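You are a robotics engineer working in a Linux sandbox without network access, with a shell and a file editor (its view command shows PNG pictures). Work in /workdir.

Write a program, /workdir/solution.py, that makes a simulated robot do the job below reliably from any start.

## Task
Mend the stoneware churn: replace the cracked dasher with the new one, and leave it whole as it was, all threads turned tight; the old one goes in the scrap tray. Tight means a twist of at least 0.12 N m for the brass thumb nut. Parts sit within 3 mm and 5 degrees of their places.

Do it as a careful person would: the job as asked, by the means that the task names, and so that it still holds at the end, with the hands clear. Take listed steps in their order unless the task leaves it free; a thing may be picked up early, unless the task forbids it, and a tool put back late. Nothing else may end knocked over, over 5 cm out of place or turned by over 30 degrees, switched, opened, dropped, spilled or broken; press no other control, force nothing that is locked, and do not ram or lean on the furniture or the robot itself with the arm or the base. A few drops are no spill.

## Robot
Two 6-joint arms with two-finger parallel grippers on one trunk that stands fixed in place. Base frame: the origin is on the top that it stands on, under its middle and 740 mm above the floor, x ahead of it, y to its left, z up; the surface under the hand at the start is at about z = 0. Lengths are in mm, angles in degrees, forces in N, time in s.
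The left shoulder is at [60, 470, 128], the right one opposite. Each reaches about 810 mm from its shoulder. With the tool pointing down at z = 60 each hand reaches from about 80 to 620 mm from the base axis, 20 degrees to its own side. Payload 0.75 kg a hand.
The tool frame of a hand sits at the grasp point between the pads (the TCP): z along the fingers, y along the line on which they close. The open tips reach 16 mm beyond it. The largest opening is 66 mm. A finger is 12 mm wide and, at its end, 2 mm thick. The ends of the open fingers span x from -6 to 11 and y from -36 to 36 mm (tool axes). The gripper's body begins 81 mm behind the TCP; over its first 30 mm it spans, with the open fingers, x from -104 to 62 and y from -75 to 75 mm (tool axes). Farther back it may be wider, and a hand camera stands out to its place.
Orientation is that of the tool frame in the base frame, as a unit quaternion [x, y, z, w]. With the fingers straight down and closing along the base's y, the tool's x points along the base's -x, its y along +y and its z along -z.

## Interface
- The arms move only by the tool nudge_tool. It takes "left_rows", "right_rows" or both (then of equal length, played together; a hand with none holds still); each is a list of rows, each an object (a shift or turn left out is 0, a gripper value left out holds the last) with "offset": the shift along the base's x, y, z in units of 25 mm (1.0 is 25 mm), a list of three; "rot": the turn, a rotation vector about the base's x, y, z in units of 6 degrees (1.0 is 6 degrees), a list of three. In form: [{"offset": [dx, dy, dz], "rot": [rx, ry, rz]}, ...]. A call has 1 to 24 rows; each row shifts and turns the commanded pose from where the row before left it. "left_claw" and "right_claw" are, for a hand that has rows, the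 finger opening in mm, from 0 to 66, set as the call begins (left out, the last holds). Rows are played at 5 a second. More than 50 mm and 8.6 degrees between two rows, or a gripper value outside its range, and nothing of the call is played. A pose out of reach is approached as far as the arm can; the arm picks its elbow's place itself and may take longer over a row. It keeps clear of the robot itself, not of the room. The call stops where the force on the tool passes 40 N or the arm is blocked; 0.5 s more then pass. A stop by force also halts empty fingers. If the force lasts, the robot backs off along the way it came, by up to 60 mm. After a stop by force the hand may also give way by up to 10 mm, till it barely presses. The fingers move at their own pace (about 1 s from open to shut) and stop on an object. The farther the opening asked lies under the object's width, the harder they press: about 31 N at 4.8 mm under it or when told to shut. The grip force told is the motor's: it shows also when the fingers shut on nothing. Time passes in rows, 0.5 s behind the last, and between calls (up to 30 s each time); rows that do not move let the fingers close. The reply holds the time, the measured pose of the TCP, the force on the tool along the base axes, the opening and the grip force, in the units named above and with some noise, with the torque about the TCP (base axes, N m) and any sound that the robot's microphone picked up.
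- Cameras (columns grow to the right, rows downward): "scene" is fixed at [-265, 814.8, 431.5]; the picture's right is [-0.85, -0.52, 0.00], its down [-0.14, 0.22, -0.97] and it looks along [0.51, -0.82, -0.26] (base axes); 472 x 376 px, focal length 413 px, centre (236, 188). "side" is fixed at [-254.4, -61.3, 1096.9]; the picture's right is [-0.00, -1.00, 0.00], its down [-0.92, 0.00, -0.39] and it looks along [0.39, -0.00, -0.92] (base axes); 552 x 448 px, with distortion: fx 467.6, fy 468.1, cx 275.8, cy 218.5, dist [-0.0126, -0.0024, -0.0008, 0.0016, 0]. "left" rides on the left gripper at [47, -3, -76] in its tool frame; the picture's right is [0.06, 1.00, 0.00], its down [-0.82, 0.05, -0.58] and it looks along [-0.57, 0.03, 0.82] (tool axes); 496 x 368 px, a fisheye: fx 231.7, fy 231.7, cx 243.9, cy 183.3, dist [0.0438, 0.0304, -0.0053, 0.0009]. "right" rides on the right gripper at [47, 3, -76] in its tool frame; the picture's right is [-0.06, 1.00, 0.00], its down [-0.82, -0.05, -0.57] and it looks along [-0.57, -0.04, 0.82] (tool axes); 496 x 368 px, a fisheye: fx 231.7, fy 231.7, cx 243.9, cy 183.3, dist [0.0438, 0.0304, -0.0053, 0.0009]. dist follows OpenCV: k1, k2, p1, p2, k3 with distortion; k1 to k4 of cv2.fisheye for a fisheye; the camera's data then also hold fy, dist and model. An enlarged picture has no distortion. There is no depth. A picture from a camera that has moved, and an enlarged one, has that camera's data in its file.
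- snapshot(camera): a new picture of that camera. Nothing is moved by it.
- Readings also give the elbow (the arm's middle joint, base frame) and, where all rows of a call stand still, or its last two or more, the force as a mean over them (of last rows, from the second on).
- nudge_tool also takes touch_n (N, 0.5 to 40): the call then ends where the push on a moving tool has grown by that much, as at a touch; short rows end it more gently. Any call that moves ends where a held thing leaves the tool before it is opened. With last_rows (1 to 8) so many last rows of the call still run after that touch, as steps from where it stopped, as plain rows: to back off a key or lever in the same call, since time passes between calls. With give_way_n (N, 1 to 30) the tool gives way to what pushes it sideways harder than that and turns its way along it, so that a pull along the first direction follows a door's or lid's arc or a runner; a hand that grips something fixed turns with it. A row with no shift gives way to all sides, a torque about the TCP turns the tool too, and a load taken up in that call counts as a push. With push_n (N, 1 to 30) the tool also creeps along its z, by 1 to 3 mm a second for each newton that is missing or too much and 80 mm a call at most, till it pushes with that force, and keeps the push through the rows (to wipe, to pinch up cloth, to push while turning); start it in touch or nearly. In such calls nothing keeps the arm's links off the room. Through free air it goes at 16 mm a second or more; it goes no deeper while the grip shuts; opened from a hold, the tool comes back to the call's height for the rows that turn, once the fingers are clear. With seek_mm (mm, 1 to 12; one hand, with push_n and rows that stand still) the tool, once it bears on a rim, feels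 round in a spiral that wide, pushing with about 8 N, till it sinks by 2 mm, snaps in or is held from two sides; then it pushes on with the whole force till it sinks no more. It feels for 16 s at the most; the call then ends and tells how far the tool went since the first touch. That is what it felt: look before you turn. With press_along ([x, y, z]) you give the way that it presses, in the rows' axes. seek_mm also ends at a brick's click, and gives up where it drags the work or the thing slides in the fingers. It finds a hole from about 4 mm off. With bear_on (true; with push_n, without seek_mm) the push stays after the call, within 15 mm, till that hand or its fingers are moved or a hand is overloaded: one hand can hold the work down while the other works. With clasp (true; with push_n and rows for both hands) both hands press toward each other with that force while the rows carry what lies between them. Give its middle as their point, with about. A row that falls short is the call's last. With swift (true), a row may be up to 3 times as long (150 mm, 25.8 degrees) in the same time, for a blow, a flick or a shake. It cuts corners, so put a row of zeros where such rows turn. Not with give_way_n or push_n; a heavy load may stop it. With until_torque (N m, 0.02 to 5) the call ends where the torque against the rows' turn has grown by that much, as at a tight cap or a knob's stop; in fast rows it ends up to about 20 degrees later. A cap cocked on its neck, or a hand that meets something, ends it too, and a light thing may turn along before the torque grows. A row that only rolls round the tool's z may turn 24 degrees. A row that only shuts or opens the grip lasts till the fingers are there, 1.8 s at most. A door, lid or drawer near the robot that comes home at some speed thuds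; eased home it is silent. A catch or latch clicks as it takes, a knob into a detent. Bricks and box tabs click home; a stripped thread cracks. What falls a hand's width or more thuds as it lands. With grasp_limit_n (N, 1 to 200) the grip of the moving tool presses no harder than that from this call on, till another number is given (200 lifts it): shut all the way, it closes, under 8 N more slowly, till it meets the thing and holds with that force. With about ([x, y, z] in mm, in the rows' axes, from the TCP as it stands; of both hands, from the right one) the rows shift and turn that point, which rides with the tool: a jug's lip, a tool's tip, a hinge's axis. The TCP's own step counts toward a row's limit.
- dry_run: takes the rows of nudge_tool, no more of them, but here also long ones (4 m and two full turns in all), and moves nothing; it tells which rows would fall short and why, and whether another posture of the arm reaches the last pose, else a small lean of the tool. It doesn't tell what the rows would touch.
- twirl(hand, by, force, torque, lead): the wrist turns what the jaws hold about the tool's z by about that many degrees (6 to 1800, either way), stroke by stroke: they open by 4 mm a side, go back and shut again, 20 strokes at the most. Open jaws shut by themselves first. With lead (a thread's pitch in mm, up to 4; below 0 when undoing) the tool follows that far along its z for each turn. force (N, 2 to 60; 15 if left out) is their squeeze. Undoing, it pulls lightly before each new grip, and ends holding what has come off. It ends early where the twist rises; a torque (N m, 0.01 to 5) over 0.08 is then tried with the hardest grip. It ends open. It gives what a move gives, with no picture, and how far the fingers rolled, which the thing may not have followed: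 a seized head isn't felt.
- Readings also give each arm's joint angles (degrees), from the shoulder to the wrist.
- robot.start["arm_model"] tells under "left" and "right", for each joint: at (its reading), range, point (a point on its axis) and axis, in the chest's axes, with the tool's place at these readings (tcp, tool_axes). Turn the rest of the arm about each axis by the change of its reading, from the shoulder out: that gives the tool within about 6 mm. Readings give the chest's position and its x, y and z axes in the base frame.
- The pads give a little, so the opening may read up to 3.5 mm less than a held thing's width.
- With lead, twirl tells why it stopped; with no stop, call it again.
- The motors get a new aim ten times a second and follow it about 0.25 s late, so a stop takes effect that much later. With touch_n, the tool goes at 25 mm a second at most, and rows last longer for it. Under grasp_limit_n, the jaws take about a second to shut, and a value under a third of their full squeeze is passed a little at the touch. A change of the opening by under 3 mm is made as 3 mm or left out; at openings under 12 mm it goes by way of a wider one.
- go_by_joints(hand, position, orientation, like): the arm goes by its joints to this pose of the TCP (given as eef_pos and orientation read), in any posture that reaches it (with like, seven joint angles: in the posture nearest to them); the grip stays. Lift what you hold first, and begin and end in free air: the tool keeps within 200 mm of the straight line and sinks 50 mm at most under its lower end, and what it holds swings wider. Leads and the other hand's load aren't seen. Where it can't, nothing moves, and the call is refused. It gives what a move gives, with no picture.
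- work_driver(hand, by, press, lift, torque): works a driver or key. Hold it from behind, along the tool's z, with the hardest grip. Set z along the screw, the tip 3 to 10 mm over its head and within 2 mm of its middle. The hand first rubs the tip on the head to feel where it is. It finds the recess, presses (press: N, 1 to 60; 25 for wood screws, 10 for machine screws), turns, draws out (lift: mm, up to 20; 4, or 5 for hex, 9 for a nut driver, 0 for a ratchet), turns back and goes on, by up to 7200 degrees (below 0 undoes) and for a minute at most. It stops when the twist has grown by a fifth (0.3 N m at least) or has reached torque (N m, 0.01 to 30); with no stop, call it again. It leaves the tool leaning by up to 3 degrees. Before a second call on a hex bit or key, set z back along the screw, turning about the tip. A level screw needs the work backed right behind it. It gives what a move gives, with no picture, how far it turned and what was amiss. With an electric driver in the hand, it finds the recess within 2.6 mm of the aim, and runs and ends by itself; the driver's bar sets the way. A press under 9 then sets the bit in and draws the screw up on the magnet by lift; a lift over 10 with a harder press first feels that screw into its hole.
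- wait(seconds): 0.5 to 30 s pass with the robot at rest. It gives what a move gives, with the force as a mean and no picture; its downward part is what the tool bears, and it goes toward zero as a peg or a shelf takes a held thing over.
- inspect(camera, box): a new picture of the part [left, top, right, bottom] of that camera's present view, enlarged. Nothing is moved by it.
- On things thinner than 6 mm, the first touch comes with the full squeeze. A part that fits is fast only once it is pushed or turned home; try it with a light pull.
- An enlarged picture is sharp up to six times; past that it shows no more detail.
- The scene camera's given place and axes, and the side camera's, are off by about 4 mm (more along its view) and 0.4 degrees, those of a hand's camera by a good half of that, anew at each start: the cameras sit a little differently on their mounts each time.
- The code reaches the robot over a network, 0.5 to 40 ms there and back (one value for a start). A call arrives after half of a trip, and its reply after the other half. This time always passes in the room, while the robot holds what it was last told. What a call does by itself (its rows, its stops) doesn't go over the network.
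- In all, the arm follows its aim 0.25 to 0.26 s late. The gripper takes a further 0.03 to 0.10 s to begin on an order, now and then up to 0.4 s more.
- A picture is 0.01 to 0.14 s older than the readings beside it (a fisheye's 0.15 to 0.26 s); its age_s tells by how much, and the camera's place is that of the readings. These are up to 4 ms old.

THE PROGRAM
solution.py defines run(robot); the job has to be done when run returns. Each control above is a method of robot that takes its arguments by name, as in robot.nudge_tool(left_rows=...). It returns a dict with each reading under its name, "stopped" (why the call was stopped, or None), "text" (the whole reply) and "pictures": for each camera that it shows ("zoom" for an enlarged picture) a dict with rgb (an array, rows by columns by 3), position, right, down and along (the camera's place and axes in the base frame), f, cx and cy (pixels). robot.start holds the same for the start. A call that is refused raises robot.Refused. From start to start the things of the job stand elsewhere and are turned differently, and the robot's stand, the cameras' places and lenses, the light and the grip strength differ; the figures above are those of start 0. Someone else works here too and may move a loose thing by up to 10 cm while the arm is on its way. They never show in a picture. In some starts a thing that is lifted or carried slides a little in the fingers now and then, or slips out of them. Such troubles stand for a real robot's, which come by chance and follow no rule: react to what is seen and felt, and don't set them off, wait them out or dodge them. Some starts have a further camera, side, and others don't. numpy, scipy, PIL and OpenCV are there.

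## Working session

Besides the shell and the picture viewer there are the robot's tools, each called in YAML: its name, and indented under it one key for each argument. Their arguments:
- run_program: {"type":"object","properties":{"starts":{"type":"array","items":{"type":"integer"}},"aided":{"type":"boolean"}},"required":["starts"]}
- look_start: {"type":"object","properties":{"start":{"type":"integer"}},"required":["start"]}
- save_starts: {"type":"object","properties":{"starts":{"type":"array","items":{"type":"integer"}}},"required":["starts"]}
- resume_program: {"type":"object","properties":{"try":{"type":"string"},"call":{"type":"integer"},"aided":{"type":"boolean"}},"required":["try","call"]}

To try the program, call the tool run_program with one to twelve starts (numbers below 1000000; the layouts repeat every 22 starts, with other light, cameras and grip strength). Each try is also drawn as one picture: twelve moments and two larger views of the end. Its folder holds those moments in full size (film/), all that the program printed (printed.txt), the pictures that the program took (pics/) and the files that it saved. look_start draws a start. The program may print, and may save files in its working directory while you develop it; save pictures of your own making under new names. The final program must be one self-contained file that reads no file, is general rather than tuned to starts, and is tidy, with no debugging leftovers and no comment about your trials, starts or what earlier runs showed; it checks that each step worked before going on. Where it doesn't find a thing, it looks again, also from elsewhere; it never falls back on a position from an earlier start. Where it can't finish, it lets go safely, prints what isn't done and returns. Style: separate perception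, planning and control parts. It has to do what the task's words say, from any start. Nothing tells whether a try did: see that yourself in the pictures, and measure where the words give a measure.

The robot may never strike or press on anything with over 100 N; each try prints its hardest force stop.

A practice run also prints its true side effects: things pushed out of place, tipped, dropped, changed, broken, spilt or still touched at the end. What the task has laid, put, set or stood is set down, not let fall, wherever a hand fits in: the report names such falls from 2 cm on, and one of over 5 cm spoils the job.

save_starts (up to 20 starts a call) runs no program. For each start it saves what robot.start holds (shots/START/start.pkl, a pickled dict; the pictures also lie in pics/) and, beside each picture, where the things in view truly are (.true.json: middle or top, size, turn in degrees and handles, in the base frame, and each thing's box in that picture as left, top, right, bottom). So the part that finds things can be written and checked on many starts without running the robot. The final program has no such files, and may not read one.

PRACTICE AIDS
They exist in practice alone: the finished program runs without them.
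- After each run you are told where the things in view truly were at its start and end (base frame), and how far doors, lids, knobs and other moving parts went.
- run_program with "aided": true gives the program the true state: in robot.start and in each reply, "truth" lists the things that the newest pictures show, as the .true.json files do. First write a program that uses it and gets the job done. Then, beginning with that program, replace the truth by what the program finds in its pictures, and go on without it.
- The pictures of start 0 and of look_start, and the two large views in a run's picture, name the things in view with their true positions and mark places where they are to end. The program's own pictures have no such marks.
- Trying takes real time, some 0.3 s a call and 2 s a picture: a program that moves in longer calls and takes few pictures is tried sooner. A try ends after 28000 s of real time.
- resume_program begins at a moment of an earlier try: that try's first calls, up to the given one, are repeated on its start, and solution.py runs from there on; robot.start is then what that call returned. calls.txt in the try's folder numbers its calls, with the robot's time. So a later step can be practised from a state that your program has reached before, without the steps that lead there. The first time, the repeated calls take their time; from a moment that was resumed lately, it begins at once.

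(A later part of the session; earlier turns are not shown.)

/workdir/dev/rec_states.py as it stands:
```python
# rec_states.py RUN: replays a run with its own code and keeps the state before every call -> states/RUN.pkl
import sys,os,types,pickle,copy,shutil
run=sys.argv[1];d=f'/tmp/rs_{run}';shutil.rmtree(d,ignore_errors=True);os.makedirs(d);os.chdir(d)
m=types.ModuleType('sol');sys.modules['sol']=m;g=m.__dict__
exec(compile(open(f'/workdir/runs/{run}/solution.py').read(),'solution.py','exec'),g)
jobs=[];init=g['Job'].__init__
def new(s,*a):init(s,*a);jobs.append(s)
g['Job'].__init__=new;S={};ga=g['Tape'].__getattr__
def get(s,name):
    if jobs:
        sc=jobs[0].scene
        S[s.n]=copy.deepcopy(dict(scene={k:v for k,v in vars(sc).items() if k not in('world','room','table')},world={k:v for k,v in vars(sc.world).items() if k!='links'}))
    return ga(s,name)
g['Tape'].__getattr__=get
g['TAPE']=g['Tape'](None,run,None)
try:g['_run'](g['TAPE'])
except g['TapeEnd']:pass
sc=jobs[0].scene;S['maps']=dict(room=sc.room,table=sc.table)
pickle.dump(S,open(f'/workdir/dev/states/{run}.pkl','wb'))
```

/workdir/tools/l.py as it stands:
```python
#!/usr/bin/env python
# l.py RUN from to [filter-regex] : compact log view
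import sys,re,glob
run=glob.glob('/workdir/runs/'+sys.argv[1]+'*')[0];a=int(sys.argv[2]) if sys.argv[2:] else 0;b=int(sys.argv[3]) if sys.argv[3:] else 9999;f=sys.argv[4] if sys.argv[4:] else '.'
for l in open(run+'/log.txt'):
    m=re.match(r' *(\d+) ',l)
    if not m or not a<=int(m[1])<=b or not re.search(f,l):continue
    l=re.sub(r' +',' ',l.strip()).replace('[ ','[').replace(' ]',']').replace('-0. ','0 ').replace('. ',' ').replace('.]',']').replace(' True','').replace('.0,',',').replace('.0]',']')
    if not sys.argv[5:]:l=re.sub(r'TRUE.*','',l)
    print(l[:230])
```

```bash
cd /workdir && python tools/l.py 071_start65 252 385 | cut -c1-170
```

```text
252 # observe churn m 0.90 s 0.61 <[204.2 78.2 0]|-68 t0.1> d [-0.2 0.1 0 0 0 0.3]
252 < regard sight
253 # measure new dasher m 0.87 s 0.90 <[204.3 78.6 30.2]|114 t0.1> d [-0.1 -0.4 0.1 0.1 0 0.3] off <[-0.3 0.3 30.2]|-179 t0.2>
254  l travel <[203.5 79.1 200]|111 t1.5> F [-5 12 -5] Tz 0.00 op 45.1
255 # measure lid m 0.81 s 0.69 <[203 80 159.6]|-69 t0.5> d [0 -0.2 -3.3 -0.5 -0.1 0] off <[0 0 40.5]|180 t1.1>
256 # observe churn False m 0.00 s 0.00 <[204.2 78.2 0]|-68 t0.1> d [0 0 0 0 0 0]
257  l s8.0 <[204.9 78.2 191.8]|111 t1.0> [1 -3 3] gap 6.3 [-0.3 -0] lag 0.0 push -2
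258  l s5.0 <[205 78.1 186]|112 t1.1> [1 -3 3] gap 0.5 [-0.5 0] lag 0.0 push -2
259  l s2.0 <[204.1 77.6 183.3]|112 t1.3> [1 -2 4] gap 19.8 [0.7 0.5] lag 0.0 push -1
260  l s2.0 <[205.1 78.5 181.4]|112 t1.4> [1 -3 4] gap 17.9 [-0.5 -0.6] lag 0.1 push -2
261  l s2.0 <[205.2 78 177.8]|112 t1.3> [0 -3 4] gap 14.3 [-0.6 -0] lag 0.0 push -2
262  l s2.0 <[204 78 176.7]|112 t1.3> [0 -3 4] gap 13.2 [0.8 -0] lag 0.9 push -2
263  l s2.0 <[205.3 77.6 173.6]|112 t1.0> [1 -4 4] gap 10.2 [-0.8 0.5] lag 0.0 push -1
264  l s2.0 <[205 78.2 171.7]|111 t1.1> [2 -2 3] gap 8.2 [-0.4 -0.1] lag 0.1 push -2
265  l s2.0 <[205.2 77.9 170.2]|112 t1.0> [1 -3 10] gap 6.7 [-0.6 0.2] lag 0.6 push 4
266  l s2.0 <[205.4 77.6 170.1]|112 t0.9> [3 -7 16] gap 6.6 [-0.7 0.6] lag 2.5 push 10
267  l relax <[205.3 78 170.2]|112 t1.0> F [0 -2 0] Tz 0.02 op 45.1
268  l s-1.0 <[206.2 77.7 170.5]|111 t0.9> [0 -2 2] gap 7.1 [-1.7 0.5] lag 0.0 push -4 aim [-2.9 0.2]
269  l s0.9 <[205 77.9 170.2]|112 t1.0> [4 -8 4] gap 6.7 [-0.2 0.3] lag 0.5 push -1 aim [1.7 -0.8]
270  l s0.9 <[205.9 76.6 170.4]|111 t0.4> [2 -9 11] gap 6.9 [-1.6 2] lag 1.6 push 5 aim [-2.1 2.1]
271  l s0.9 <[204.9 78.9 170.2]|112 t1.0> [4 -8 7] gap 6.7 [-0.3 -0.8] lag 2.4 push 1 aim [0.1 -2.2]
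272  l s-1.0 <[204.4 76.5 170.3]|112 t0.4> [-3 4 -4] gap 6.8 [0.2 2.2] lag 0.0 push -9 aim [-0.1 2.7]
273  l s-1.0 <[205.6 79 171.3]|112 t1.0> [-6 8 -9] gap 7.9 [-1.1 -0.9] lag 0.0 push -14 aim [-2 -1.9]
274  l s0.9 <[203.2 76.8 171]|112 t0.8> [1 -5 4] gap 7.5 [1.6 1.8] lag 0.5 push -2 aim [1.7 1.5]
275  l s0.9 <[204.9 77.4 169.2]|112 t0.6> [0 -6 3] gap 5.7 [-0.6 1] lag 0.0 push -2 aim [-3.2 -0]
276  l s0.9 <[203.5 78.4 168.4]|112 t1.0> [1 -5 2] gap 4.9 [1.1 -0.3] lag 0.2 push -4 aim [2 -0.7]
277  l s2.0 <[204.4 78.4 167.9]|112 t0.9> [0 -4 4] gap 4.4 [0.1 -0.2] lag 1.5 push -2 aim [0.3 -0]
278  l s2.0 <[204.2 78.4 165.5]|112 t0.8> [1 -6 4] gap 2.0 [0.1 -0.1] lag 0.0 push -2 aim [0.3 -0]
279  l s2.0 <[204.3 78.2 163.4]|112 t0.7> [1 -6 3] gap -0.1 [0.1 0.2] lag 0.0 push -2 aim [0.3 -0]
280  l s10.1 <[204.2 78.5 153.8]|111 t0.5> [-1 -3 4] gap 7.3 [0.3 0] lag 0.0 push -1 aim [0.3 -0]
281  l s5.0 <[204.3 78.2 147.3]|112 t0.3> [1 -4 5] gap 0.8 [0.1 0.4] lag 0.0 push -1 aim [0.3 -0]
282  l s3.0 <[203.9 77.9 145.2]|112 t0.3> [-1 -3 7] gap 9.7 [0.3 0.8] lag 0.9 push 2 aim [0.3 -0]
283  l s3.0 <[204 77.4 144.5]|112 t0.2> [-2 -3 11] gap 9.0 [0.2 1.4] lag 3.2 push 6 aim [0.3 -0]
283 ! fit_on Trouble("the lid didn't go down to its seat")
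283 ! bring Trouble("the lid didn't go down to its seat")
283 > recover lid
283 > withdraw left
284  l relax <[204 77.4 144.4]|112 t0.2> F [0 -4 3] Tz 0.12 op 45.2
285  l s12.0 <[203.3 78.5 151.9]|111 t0.7> [-1 1 -8] gap 61.4 [0.7 -1.1] lag 4.5 push -0
286  l s12.0 <[204.1 77.4 162.2]|111 t0.9> [-1 0 -9] gap 51.1 [-0.1 0] lag 6.2 push -0
287  l s12.0 <[203.4 78.6 175]|112 t0.8> [-1 1 -9] gap 38.4 [0.7 -1.2] lag 0.0 push -0
288  l s12.0 <[204.4 78.1 186.3]|112 t0.6> [0 1 -8] gap 27.0 [-0.4 -0.7] lag 0.0 push -1
289  l s12.0 <[204.6 77.5 199]|112 t0.6> [0 1 -8] gap 14.3 [-0.6 -0.1] lag 0.0 push -1
290  l s8.6 <[204.2 77.5 207.6]|112 t0.6> [0 2 -8] gap 5.7 [-0.2 -0.1] lag 0.0 push -1
291  l s5.0 <[202.5 77.2 212.6]|112 t0.4> [-2 1 -9] gap 0.8 [1.5 0.2] lag 0.0 push -0
291 > locate lid
292 # measure lid m 0.80 s 0.68 <[203.4 77.6 172.8]|-68 t2.4> d [0.2 1 0.7 1.7 -1.1 -0] off <[-0.2 1 39.7]|180 t2.7>
292 > bring lid churn
292 > fit_on left lid
292 > regard left churn <[205 77.7 216.7]|112 t2.7>
292 > face left churn <[205 77.7 216.7]|112 t2.7> None
293  l travel <[362.5 141.7 251.9]|112 t3.4> F [-13 12 -12] Tz 0.07 op 44.9
294 # observe churn m 0.89 s 0.59 <[204.2 78.3 0]|-67 t0.1> d [-0.1 0 0 0 0 0.2]
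294 < regard sight
295 # measure new dasher m 0.78 s 0.89 <[204.6 78.8 30.3]|114 t0.2> d [0 -0.3 0.1 0.1 0 -0.4] off <[-0.4 0.6 30.3]|-179 t0.3>
296  l travel <[203.6 78.4 201.3]|111 t3.1> F [-5 12 -5] Tz -0.03 op 44.9
297 # measure lid m 0.84 s 0.69 <[202.3 80.2 161.1]|-68 t0.8> d [-0.6 -0.4 -0.5 -0.5 0.1 -0] off <[0.4 0.6 40.2]|180 t2.3>
298 # observe churn False m 0.00 s 0.00 <[204.2 78.3 0]|-67 t0.1> d [0 0 0 0 0 0]
299  l s8.0 <[206.6 78 192.4]|112 t2.6> [2 -2 4] gap 7.2 [-1 -0.7] lag 0.0 push -2
300  l s5.0 <[205.3 77.1 186.6]|112 t2.4> [2 -4 4] gap 1.4 [0.4 0.4] lag 0.0 push -2
301  l s2.0 <[206.2 77.5 183.8]|112 t2.3> [0 -3 3] gap 20.6 [-0.7 -0.1] lag 0.0 push -3
302  l s2.0 <[206.1 77.9 182.1]|112 t2.5> [1 -2 3] gap 18.9 [-0.6 -0.6] lag 0.3 push -3
303  l s2.0 <[205.1 76.8 179.2]|112 t2.6> [2 -2 4] gap 15.9 [0.7 0.6] lag 0.0 push -2
304  l s2.0 <[205.7 77.5 177.6]|112 t2.6> [1 -3 4] gap 14.4 [-0.1 -0.2] lag 0.4 push -1
305  l s2.0 <[205.9 77.4 174.2]|112 t2.4> [1 -4 3] gap 11.0 [-0.3 -0] lag 0.0 push -2
306  l s2.0 <[206 77.2 172.9]|112 t2.4> [2 -2 3] gap 9.7 [-0.4 0.2] lag 0.7 push -2
307  l s2.0 <[204.6 77.6 170.4]|112 t2.6> [1 -3 4] gap 7.1 [1.2 -0.1] lag 0.0 push -1
308  l s2.0 <[205.5 76.9 168.2]|112 t2.5> [1 -4 4] gap 4.9 [0.2 0.5] lag 0.0 push -1
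309  l s2.0 <[205.3 77.1 166.2]|112 t2.5> [0 -3 3] gap 2.9 [0.4 0.4] lag 0.0 push -2
310  l s2.0 <[205.6 77 164.3]|112 t2.4> [0 -4 4] gap 1.1 [0.1 0.5] lag 0.1 push -2
311  l s10.8 <[205.1 77.1 153.6]|112 t2.3> [0 -4 4] gap 7.4 [0.5 0.5] lag 0.0 push -1
312  l s5.0 <[205.2 77.1 148.1]|112 t2.2> [-2 -4 5] gap 1.9 [0.3 0.5] lag 0.0 push -0
313  l s2.0 <[205 76.6 146]|112 t2.1> [0 -6 10] gap -0.2 [0.4 0.9] lag 0.0 push 4
314  l s3.0 <[204.8 76.6 145.4]|112 t2.0> [-1 -8 12] gap 10.2 [0.5 1] lag 2.4 push 5
314 ! fit_on Trouble("the lid didn't go down to its seat")
314 ! bring Trouble("the lid didn't go down to its seat")
314 > recover lid
314 > withdraw left
315  l relax <[204.7 76.6 145.3]|112 t2.0> F [2 -4 3] Tz 0.12 op 44.9
316  l s12.0 <[204 77 153.9]|112 t2.7> [1 -2 -7] gap 59.2 [0.7 -0.4] lag 3.5 push -2
317  l s12.0 <[204 77.3 163.8]|112 t2.6> [-1 1 -9] gap 49.3 [0.7 -0.7] lag 5.5 push -0
318  l s12.0 <[204.6 77.6 176]|112 t2.6> [0 1 -9] gap 37.1 [0.1 -0.9] lag 0.0 push -0
319  l s12.0 <[205.3 76.7 188.1]|112 t2.1> [-1 0 -8] gap 25.0 [-0.6 -0.1] lag 0.0 push -1
320  l s12.0 <[203.8 76.7 199.9]|112 t2.4> [-1 -1 -8] gap 13.2 [0.9 -0.1] lag 0.0 push -1
321  l s7.9 <[204.6 76.2 210.5]|112 t2.1> [-2 3 -8] gap 2.6 [0.1 0.5] lag 0.0 push -1
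322  l s2.1 <[205.1 77.7 212.4]|112 t2.3> [-1 2 -8] gap 0.7 [-0.4 -1] lag 0.2 push -1
322 > locate lid
323 # measure lid m 0.90 s 0.67 <[205.4 79.2 172.6]|-68 t2.3> d [0.6 0.7 0.4 1.2 -1.8 -0] off <[-0.2 1.2 39.8]|180 t4.4>
323 > bring lid churn
323 > fit_on left lid
323 > regard left churn <[206 77 216.8]|112 t4.4>
323 > face left churn <[206 77 216.8]|112 t4.4> None
324  l travel <[49.3 143.2 215.3]|67 t4.5> F [0 -12 4] Tz 0.02 op 44.9
325 # observe churn m 0.78 s 0.67 <[204.1 78.5 0.1]|-68 t0.1> d [-0.2 0 0.1 0 0 -0.5]
325 < regard sight
326 # measure new dasher m 0.70 s 0.91 <[204 78.2 30.7]|117 t0.1> d [-0.6 0.8 0.3 -0.1 0 3.9] off <[0.2 -0.1 30.6]|-175 t0.2>
327  l travel <[206.2 77 203.3]|112 t4.9> F [-5 12 -7] Tz -0.03 op 44.9
328 # measure lid m 0.84 s 0.67 <[205 79.7 163.6]|-68 t0.9> d [0 0 0.1 0 0.1 0] off <[-0.2 1.2 39.8]|180 t4.3>
329 # observe churn False m 0.00 s 0.00 <[204.1 78.5 0.1]|-68 t0.1> d [0 0 0 0 0 0]
330  l s8.0 <[205.5 75.9 195.1]|112 t4.9> [0 -4 4] gap 10.3 [0.1 0] lag 0.0 push -1
331  l s6.2 <[205.2 76.1 189.9]|112 t4.9> [1 -3 4] gap 5.1 [0.4 -0.2] lag 1.0 push -2
332  l s4.6 <[206.8 75.7 184.3]|112 t4.5> [1 -3 4] gap -0.5 [-1.5 0.3] lag 0.0 push -2
333  l s0.0 <[205.7 76.5 184.1]|112 t4.8> [0 0 0] gap 44.3 [-0.2 -0.5] lag 0.0 push -5
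334  l s2.0 <[205.8 75.9 181.3]|112 t4.7> [0 -3 3] gap 18.5 [-0.5 0.2] lag 0.0 push -2
335  l s2.0 <[205.4 76.3 178.2]|112 t4.8> [2 -5 3] gap 15.4 [0 -0.3] lag 0.0 push -2
336  l s2.0 <[205.5 75.7 175.8]|112 t4.6> [0 -3 4] gap 13.0 [-0.2 0.4] lag 0.0 push -2
337  l s2.0 <[205.4 76.4 172.5]|112 t4.7> [1 -3 3] gap 9.7 [-0.1 -0.4] lag 0.0 push -2
338  l s2.0 <[205.1 75.5 171.2]|112 t4.9> [0 -2 3] gap 8.4 [0.6 0.6] lag 0.6 push -3
339  l s2.0 <[206.2 76.5 168.9]|112 t4.8> [0 -3 4] gap 6.1 [-0.8 -0.5] lag 0.0 push -2
340  l s2.0 <[206 76.3 165.3]|112 t4.7> [0 0 2] gap 2.5 [-0.6 -0.1] lag 0.0 push -3
341  l s2.0 <[205.3 76.2 163.5]|112 t5.0> [2 -2 4] gap 0.7 [0.4 -0.1] lag 0.2 push -2
342  l s10.6 <[206.4 75.7 152.5]|112 t4.8> [1 -3 3] gap 6.7 [-1 0.3] lag 0.0 push -2
343  l s5.0 <[206.1 76.6 146.6]|112 t4.8> [1 -2 3] gap 0.8 [-0.6 -0.7] lag 0.0 push -2
344  l s3.0 <[206.4 75.7 145.1]|112 t4.7> [1 -4 8] gap 10.3 [-0.9 0.4] lag 1.5 push 3
345  l s3.0 <[206.1 75.5 143.8]|112 t4.6> [2 -4 9] gap 9.0 [-0.6 0.7] lag 3.2 push 4
345 ! fit_on Trouble("the lid didn't go down to its seat")
345 ! bring Trouble("the lid didn't go down to its seat")
345 > recover lid
345 > withdraw left
346  l relax <[205.7 75.7 142.9]|112 t4.7> F [0 -3 -1] Tz 0.07 op 44.9
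347  l s12.0 <[204.9 77.2 149.8]|111 t5.4> [-1 0 -8] gap 62.1 [0.8 -1.6] lag 5.2 push -1
348  l s12.0 <[205.9 75.9 161.4]|112 t4.8> [0 1 -9] gap 50.4 [-0.3 -0.2] lag 0.0 push -0
349  l s12.0 <[206.2 75.2 173.2]|112 t4.9> [0 1 -9] gap 38.6 [-0.6 0.4] lag 0.0 push -0
350  l s12.0 <[206.1 76.1 185.5]|112 t4.9> [0 2 -8] gap 26.3 [-0.4 -0.5] lag 0.0 push -1
351  l s12.0 <[205.9 76 197.2]|112 t4.9> [0 2 -8] gap 14.6 [-0.2 -0.3] lag 0.0 push -0
352  l s8.8 <[204.6 75.6 206.4]|112 t5.1> [-1 1 -8] gap 5.5 [1 0] lag 0.0 push -1
353  l s5.0 <[206.5 75.6 212.5]|112 t4.7> [0 3 -7] gap -0.7 [-0.9 0.1] lag 0.0 push -2
353 > locate lid
354 # measure lid m 0.84 s 0.67 <[205.8 78 173.2]|-68 t2.5> d [0.2 0.5 0.3 1.5 -2.3 0] off <[-0.4 1.7 39.4]|180 t7.1>
354 > bring lid churn
354 > fit_on left lid
354 > regard left churn <[206.3 75.3 216.3]|112 t7.1>
354 > face left churn <[206.3 75.3 216.3]|112 t7.1> None
355  l travel <[50 142.7 214.9]|67 t7.3> F [1 -11 2] Tz 0.02 op 44.5
356 # observe churn m 0.61 s 0.66 <[203.9 78.4 0.1]|-68 t0.1> d [0 -0.2 0 0 0 -0.1]
356 < regard sight
357 # measure new dasher m 0.81 s 0.91 <[204.1 78.2 30.9]|117 t0.1> d [0 -0.3 0.1 0 0 -0] off <[0.3 0.1 30.8]|-175 t0.1>
358  l travel <[207.3 76.8 202]|111 t7.5> F [-6 13 -7] Tz 0.03 op 44.5
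359 # measure lid m 0.88 s 0.67 <[205.1 80.5 162.8]|-69 t0.7> d [-0.1 0 0 0.1 0 0] off <[-0.3 1.7 39.4]|180 t7.2>
360 # observe churn False m 0.00 s 0.00 <[203.9 78.4 0.1]|-68 t0.1> d [0 0 0 0 0 0]
361  l s8.0 <[207.3 75 193.3]|112 t7.3> [0 -2 3] gap 8.9 [-0.7 0.1] lag 0.0 push -3
362  l s5.4 <[206.3 74.3 185.9]|111 t7.6> [1 -4 3] gap 1.6 [0.5 0.7] lag 0.0 push -2
363  l s2.0 <[207.5 75 184.3]|112 t7.3> [1 -4 4] gap -0.1 [-1 -0.1] lag 0.3 push -1
364  l s0.0 <[207.3 75.4 183.5]|112 t7.5> [2 -3 4] gap 44.1 [-0.7 -0.6] lag 0.0 push -1
365  l s0.0 <[206.2 74.8 182.4]|112 t7.7> [0 0 2] gap 43.1 [0.6 0] lag 0.0 push -3
366  l s2.0 <[207.8 75.1 178.3]|111 t7.5> [3 -5 3] gap 15.9 [-1.2 -0.2] lag 0.0 push -2
367  l s2.0 <[206.5 74.7 174.5]|111 t7.6> [2 -4 3] gap 12.2 [0.3 0.3] lag 0.0 push -2
368  l s2.0 <[206.4 75.2 170.7]|111 t7.6> [2 -6 3] gap 8.4 [0.4 -0.2] lag 0.0 push -2
369  l s2.0 <[206.6 75 166.9]|112 t7.5> [1 -3 3] gap 4.6 [0.2 0] lag 0.0 push -3
370  l s2.0 <[206.8 74.8 164.8]|111 t7.4> [1 -3 3] gap 2.5 [-0.1 0.4] lag 0.0 push -2
371  l s2.0 <[206.7 75.1 161.9]|111 t7.4> [1 -4 3] gap -0.4 [0 0.1] lag 0.0 push -2
372  l s10.0 <[206.8 74.6 151.3]|111 t7.5> [1 -4 4] gap 6.0 [0 0.5] lag 0.0 push -2
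373  l s5.0 <[206.9 75.4 145.9]|112 t7.5> [0 -2 4] gap 0.6 [-0.1 -0.3] lag 0.0 push -1
374  l s3.0 <[207.2 75.1 143.7]|112 t7.5> [1 -3 5] gap 9.4 [-0.4 0] lag 0.8 push -1
375  l s3.0 <[207.2 75.3 140.4]|112 t7.5> [1 -2 4] gap 6.1 [-0.4 -0.2] lag 0.0 push -2
376  l s3.0 <[207.3 74.8 139.5]|111 t7.3> [4 -8 14] gap 5.1 [-0.5 0.5] lag 2.0 push 9
376 > let_go left lid
377  l relax <[207.3 74.9 139.5]|111 t7.3> F [0 -2 0] Tz 0.08 op 44.4
378  l let_go <[213.8 72.8 197.5]|111 t7.4> F [-6 13 -5] Tz -0.01 op 64.4
379 # observe churn m 0.80 s 1.00 <[203.9 78.9 0.1]|-68 t0.1> d [-0.5 0.2 0 0 0 0.2]
380 # measure lid m 0.88 s 0.89 <[204.6 78.8 100.4]|-68 t0.1> d [0.2 0.4 0.3 0 0.1 -0] off <[0.4 0.7 100.3]|-1 t0.1>
380 < attempt
380 > attempt turn_crank_home crank
380 > turn_crank_home
380 > bring crank churn
380 > take_hold left crank <[241.9 308.2 20]|138 t0.0>
381  l travel <[243.8 308.8 90]|138 t0.5> F [0 -1 6] Tz -0.03 op 50.3
382 # observe crank m 0.92 s 1.00 <[240.6 309.8 -0]|-42 t0.0> d [0 0.2 0 0 0 0.1]
383  l s25.0 <[241.4 308.7 64.4]|138 t0.5> [2 0 4] gap 44.5 [0.6 -0.3] lag 0.0 push -1
384  l s25.0 <[242.3 308.2 39.2]|138 t0.5> [1 -2 5] gap 19.2 [-0.3 0.3] lag 0.0 push -1
385  l pause <[242.1 308 38.8]|138 t0.6> F [1 -1 6] Tz -0.03 op 50.3
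```

```bash
cd /workdir && python tools/l.py 071_start69 505 553 | cut -c1-170; echo; python tools/l.py 071_start70 318 345 | cut -c1-170
```

```text
505  l pause <[213.6 49 164]|-176 t0.8> F [1 -4 5] Tz 0.21 op 25.3
506  l roll <[213.6 49 164]|-179 t0.8> F [1 -4 2] Tz 0.26 op 25.3
507  l pause <[213.6 49 164]|-179 t0.8> F [1 -3 2] Tz 0.23 op 25.3
508  l roll <[213.6 49 164]|179 t0.7> F [0 -2 0] Tz 0.27 op 25.3
509  l pause <[213.6 49 164]|179 t0.7> F [0 -1 0] Tz 0.25 op 25.3
510  l roll <[213.3 48.9 164]|177 t0.8> F [-3 5 0] Tz 0.37 op 25.3
511  l pause <[213.3 48.9 164]|176 t0.8> F [-4 5 1] Tz 0.34 op 25.3
511 < wind_up
512  l tighten_nut <[213.3 48.9 164.1]|175 t0.9> F [-2 4 -3] Tz 0.02 op 40.2
512 > let_go left nut
513  l relax <[213.2 48.8 163.9]|176 t0.8> F [2 -6 -1] Tz -0.03 op 40.2
514  l let_go <[214.7 48.8 225.5]|177 t0.5> F [-4 8 -7] Tz -0.01 op 40.2
515 # observe churn m 0.94 s 0.82 <[212.8 49.9 -0]|-133 t0.1> d [-0.1 -0.1 0 0 0 -0.7]
516 # measure nut m 0.92 s 0.99 <[213.4 49.3 142.5]|-133 t0.1> d [0 0.6 0.4 0 0 -0] off <[0 1 142.5]|-0 t0.0>
516 < attempt
516 > attempt look_over None
516 > look_over
516 > find_crank
516 > over_churn left
516 > over left [212.6 49.9 215] 0
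516 < over <[212.6 49.9 215]|110 t0.0>
516 < over_churn <[212.6 49.9 215]|110 t0.0>
516 > regard left churn <[212.6 49.9 215]|110 t0.0> 50
516 > face left churn <[212.6 49.9 215]|110 t0.0> 50
518  l travel <[213.8 48.7 208]|110 t0.9> F [6 -13 5] Tz 0.06 op 50.2
519 # observe churn m 0.91 s 0.88 <[212.8 50 -0]|-132 t0.1> d [-0.1 -0.1 0 0 0 0.1]
519 < regard sight
519 # measure crank m 0.78 s 0.57 <[213.8 50 133.1]|-137 t3.3> d [-1.2 0.3 2.8 0 -2.7 -3.6] off <[-0.8 0.9 133.1]|-5 t3.2>
519 > turn_crank_home
519 > bring crank churn
519 > take_hold left crank <[212.1 48.3 153.1]|43 t0.0>
519 > regard left churn <[212.1 48.3 208.1]|43 t0.0> 50
519 > face left churn <[212.1 48.3 208.1]|43 t0.0> 50
520  l travel <[211.5 47.3 206.5]|43 t0.0> F [3 -8 1] Tz 0.05 op 50.2
521 # observe churn m 0.73 s 0.79 <[212.8 49.9 -0]|-133 t0.1> d [0.1 0 0 0 0 -0.1]
521 < regard sight
522 # measure crank m 0.87 s 0.79 <[214.2 49.3 130.4]|-137 t3.8> d [0.2 0.8 -2.7 0 0.5 0.4] off <[-0.6 1.6 130.4]|-4 t3.7>
523  l s25.0 <[212.9 46.9 185.6]|43 t0.5> [4 -13 4] gap 35.1 [-0.4 0.6] lag 4.1 push -1
524  l s21.1 <[212.6 49.1 161.5]|43 t0.5> [1 -3 5] gap 11.0 [-0.1 -1.6] lag 0.0 push -1
525  l s6.6 <[212.8 47.2 153.9]|43 t0.5> [1 -2 5] gap 3.4 [-0.3 0.3] lag 0.0 push -1
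526  l s2.9 <[212.4 47.8 149.3]|43 t0.4> [2 -3 5] gap -1.1 [0.1 -0.3] lag 0.0 push -1
527  l grip <[212.1 47.7 149]|43 t0.5> F [3 -6 4] Tz 0.05 op 33.6
527 > lift left crank
528  l s4.0 <[212 48 149.1]|43 t0.4> [-1 3 -7] gap 36.5 [0.1 -0.3] lag 3.9 push -2
529  l s4.0 <[211.4 49.8 150]|43 t0.2> [-5 13 -17] gap 35.6 [0.7 -2] lag 7.1 push 8
529 ! lift Trouble("the crank doesn't come off")
529 ! bring Trouble("the crank doesn't come off")
529 ! turn_crank_home Trouble("the crank doesn't come off")
529 ! look_over Trouble("the crank doesn't come off")
529 > recover None
529 > withdraw left
530  l relax <[211.5 49.2 151]|43 t0.1> F [2 -6 4] Tz 0.00 op 49.4
531  l s25.0 <[212.2 49.4 173.6]|43 t0.6> [-1 1 -6] gap 47.3 [-0.6 -0.2] lag 0.0 push -3
532  l s25.0 <[211.9 50.5 199.4]|43 t0.5> [0 1 -6] gap 21.6 [-0.4 -1.5] lag 0.0 push -3
533  l s13.0 <[210.7 48.5 215.6]|43 t0.4> [-2 4 -6] gap 5.4 [0.7 0.5] lag 0.0 push -3
533 > look_over
533 > find_crank
533 > over_churn left
533 > over left [212.5 49.9 215] 0
533 < over <[212.5 49.9 215]|110 t0.0>
533 < over_churn <[212.5 49.9 215]|110 t0.0>
533 > regard left churn <[212.5 49.9 215]|110 t0.0> 50
533 > face left churn <[212.5 49.9 215]|110 t0.0> 50
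534  l travel <[210.9 48.6 216.9]|110 t0.3> F [3 -11 4] Tz -0.04 op 49.4
535 # observe churn m 0.78 s 0.83 <[212.6 50.5 -0]|-132 t0.1> d [-0.3 -0.5 0 0 0 0.1]
535 < regard sight
535 # measure crank m 0.88 s 0.52 <[213.6 51.2 130.3]|-137 t3.8> d [-0.5 -1.3 -0.2 1.3 0 -0.1] off <[-1.3 0.4 130.3]|-4 t3.7>
535 > turn_crank_home
535 > bring crank churn
535 > take_hold left crank <[213 50.8 150.3]|43 t0.0>
535 > regard left churn <[213 50.8 205.3]|43 t0.0> 50
535 > face left churn <[213 50.8 205.3]|43 t0.0> 50
536  l travel <[213.3 50.7 205.4]|43 t0.3> F [4 -9 2] Tz 0.02 op 49.4
537 # observe churn m 0.90 s 0.80 <[212.6 50.8 -0]|-132 t0.1> d [-0.2 -0.1 0 0 0 0]
537 < regard sight
538 # measure crank m 0.89 s 0.77 <[213.4 50.9 130]|-137 t3.4> d [0.5 0.2 -0.3 0.1 -0.4 0.1] off <[-0.7 0.6 130]|-4 t3.3>
539  l s25.0 <[212.6 51.2 180.8]|43 t0.2> [5 -11 3] gap 30.8 [0.2 -0.6] lag 0.0 push -3
540  l s18.5 <[212.3 51 163.5]|43 t0.5> [1 -2 4] gap 13.5 [0.5 -0.5] lag 0.0 push -1
541  l s8.1 <[212.3 51.2 154.7]|43 t0.6> [1 -2 6] gap 4.8 [0.5 -0.7] lag 0.0 push 0
542  l s4.3 <[212.3 51.1 148.1]|43 t0.5> [0 -2 5] gap -1.9 [0.6 -0.6] lag 0.0 push -0
543  l grip <[212.8 51.7 147.4]|43 t0.6> F [5 -11 6] Tz -0.06 op 33.4
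544  l roll <[212.5 51.6 147.5]|53 t0.6> F [0 -1 1] Tz -0.06 op 33.4
545  l roll <[212.5 51.7 147.5]|48 t0.6> F [2 -5 3] Tz 0.05 op 33.4
545 > let_go left crank
546  l relax <[212.5 51.7 147.4]|48 t0.6> F [2 -7 3] Tz -0.01 op 33.4
547  l let_go <[213 51.8 205.5]|48 t0.3> F [-2 1 -6] Tz 0.05 op 49.4
548 # observe churn m 0.91 s 0.78 <[212.4 51 -0]|-133 t0.1> d [0 -0.3 0 0 0 -0.2]
549 # measure crank m 0.90 s 0.77 <[212.5 51.1 129.9]|-132 t3.2> d [0.5 -0.4 0 -0.5 -0.1 0.9] off <[-0.3 0.1 129.9]|1 t3.2>
550 # measure lid m 0.97 s 0.70 <[213.2 50.5 100.6]|-133 t0.0> d [-0.1 -0.1 0 0 0 0] off <[-0.3 1 100.6]|-0 t0.1>
551 # measure crank m 0.92 s 0.77 <[212.5 51.2 129.8]|-132 t3.2> d [0 -0.1 -0.1 -0.1 0 -0] off <[-0.3 0.1 129.8]|1 t3.2>
552 # measure nut m 0.94 s 0.96 <[212.4 50.2 141.4]|-133 t0.1> d [0.5 -0.3 -1.1 0 -0.1 -0] off <[0.5 0.7 141.4]|0 t0.1>
552 < attempt
552 > attempt finish
552 > finish
553  l travel <[326 447.5 329.3]|175 t0.4> F [7 -2 2] Tz -0.03 op 65.4
553 < attempt

318  r let_go <[176.9 -13.5 207.8]|-114 t1.7> F [-2 1 -6] Tz -0.04 op 49.7
319 # observe churn m 0.92 s 0.80 <[175.2 -13.6 -0]|-115 t0.1> d [-0.3 0 0 0 0 -0.5]
320 # measure crank m 0.92 s 0.62 <[174.1 -13.5 131.1]|66 t5.9> d [0.5 -0.3 2.1 -9.1 0 -179.6] off <[0.2 -0.9 131.1]|-179 t5.8>
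320 > take_hold right crank <[174 -13.9 151.1]|-134 t0.0>
320 > regard right churn <[174 -13.9 206.1]|-134 t0.0> 50
320 > face right churn <[174 -13.9 206.1]|-134 t0.0> 50
321  r travel <[173.7 -14.7 209.6]|-133 t0.5> F [2 6 0] Tz 0.04 op 49.7
322 # observe churn m 0.76 s 0.87 <[175.2 -13.8 -0]|-115 t0.1> d [0.1 0.1 0 0 0 0]
322 < regard sight
323 # measure crank m 1.00 s 0.58 <[174.2 -13.9 131]|-113 t5.7> d [-0.2 -0.2 -0.1 -0.3 -0.8 -179.6] off <[0.3 -0.7 131.1]|2 t5.6>
325  r s25.0 <[172.9 -14.7 184.9]|46 t0.9> [1 7 2] gap 33.9 [0.7 -0.1] lag 0.0 push -4
326  r s20.3 <[173.1 -15.2 167.5]|47 t0.8> [1 9 3] gap 16.5 [0.5 0.5] lag 2.9 push -3
327  r s9.9 <[173.3 -15.2 158.6]|46 t0.9> [2 8 3] gap 7.6 [0.4 0.5] lag 0.0 push -3
328  r s5.0 <[174.8 -14.7 156.5]|46 t1.0> [2 5 4] gap 5.5 [-1.1 -0] lag 2.9 push -2
329  r s5.0 <[173.4 -14.6 151.8]|46 t0.9> [1 1 4] gap 0.8 [0.3 -0.1] lag 0.0 push -1
330  r grip <[173.9 -15.1 151.9]|46 t0.9> F [1 4 1] Tz -0.01 op 29.4
330 ! take_hold Trouble("the fingers don't hold the crank")
330 ! turn_crank_home Trouble("the fingers don't hold the crank")
330 > recover crank
330 > withdraw right
331  r relax <[174 -15.2 151.9]|46 t0.9> F [1 4 0] Tz -0.01 op 45.4
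332  r s25.0 <[173.7 -15.9 174]|46 t0.6> [0 0 -5] gap 48.0 [0.3 0.3] lag 3.0 push -4
333  r s25.0 <[173.5 -17.2 199.3]|46 t0.6> [-1 1 -6] gap 22.6 [0.6 1.3] lag 0.0 push -3
334  r s13.6 <[173.8 -16.2 216.1]|46 t0.9> [0 -2 -6] gap 5.8 [0.4 -0.1] lag 0.0 push -3
334 > locate crank
334 > hunt crank <[174.2 -13.9 131]|-113 t5.7>
334 > over_churn right 0 215
334 > over right [174.9 -14 215] 0
334 < over <[174.9 -14 215]|-104 t0.0>
334 < over_churn <[174.9 -14 215]|-104 t0.0>
334 > face right churn <[174.9 -14 215]|-104 t0.0> 66
335  r travel <[175 -17.3 224.4]|-104 t1.1> F [-3 -8 -6] Tz 0.03 op 65.9
336 # observe churn m 0.88 s 0.90 <[175.4 -13.8 -0]|-115 t0.1> d [-0.1 0.2 0 0 0 0.1]
336 # find_on_churn crank False m 0.70 s 0.94
336 > over_churn right 70 215
336 > over right [175.1 -14 215] 70
336 < over <[175.1 -14 215]|-34 t0.0>
336 < over_churn <[175.1 -14 215]|-34 t0.0>
336 > face right churn <[175.1 -14 215]|-34 t0.0> 66
337  r travel <[174.9 -15.8 221.5]|-34 t0.7> F [-1 -4 1] Tz -0.03 op 65.9
338 # observe churn m 0.88 s 0.98 <[175.5 -13.7 -0]|-115 t0.1> d [-0.1 0.1 0 0 0 0.1]
338 # find_on_churn crank m 0.75 s 0.99 <[175.2 -12.8 133.4]|-108 t14.9> d [-0.9 -0.5 4.4 0.9 14.8 6.5]
339 # measure crank m 0.89 s 1.00 <[173.8 -14.1 131.5]|-105 t6.1> d [2 -1 -1.4 -2.1 -8.7 2.5] off <[0.9 -1.3 131.5]|9 t6.0>
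339 > turn_crank_home
339 > bring crank churn
340  r travel <[329.2 -446.6 328.5]|-174 t0.7> F [8 2 3] Tz 0.02 op 65.9
340 > take_hold left crank <[173.1 -16.7 151.5]|75 t0.0>
340 > regard left churn <[173.1 -16.7 206.5]|75 t0.0> 50
340 > face left churn <[173.1 -16.7 206.5]|75 t0.0> 50
342  l travel <[171.4 -16.3 202.3]|75 t0.9> F [-1 4 0] Tz 0.03 op 50.0
343 # observe churn m 0.80 s 0.78 <[175.4 -13.6 -0]|-115 t0.1> d [-0.1 -0.1 0 0 0 -0]
343 < regard sight
344 # measure crank m 0.93 s 1.00 <[174 -14 130.9]|-105 t6.3> d [0 0.3 -0.6 -0.1 0.2 -0.1] off <[0.8 -1 130.9]|9 t6.2>
345  l s25.0 <[173.9 -16.7 177]|75 t1.1> [4 -19 5] gap 26.2 [-0.7 0] lag 0.0 push -1
```

```bash
cd /workdir/dev && export OMP_NUM_THREADS=1 OPENBLAS_NUM_THREADS=1 && (python rec_states.py 071_start69 > /dev/null & python rec_states.py 071_start70 >/dev/null; wait) && python ov.py 071_start70:320,323 071_start69:519,522; cat t_m.py
```

```text
import sys,glob
from st import *
def pics(run):
    t=tape(run);return [k for k in range(len(t)) if t[k][0] in('snapshot','inspect') and t[k][1]['camera'] in HANDS]
if __name__=='__main__':
    rows=[]
    for r in sys.argv[1].split(','):
        run=glob.glob(f'/workdir/runs/{r}*')[0].split('/')[-1];P=pics(run)
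        rows.append([sight(run,P[int(i)]).view.rgb for i in sys.argv[2].split(',')])
    ims=[i for r in rows for i in r];w=int(sys.argv[3]) if sys.argv[3:] else 3
    ims+=[0*ims[0]]*(-len(ims)%w)
    cv2.imwrite('/workdir/view/a.png',np.vstack([np.hstack(ims[k:k+w]) for k in range(0,len(ims),w)])[:,:,::-1])
```

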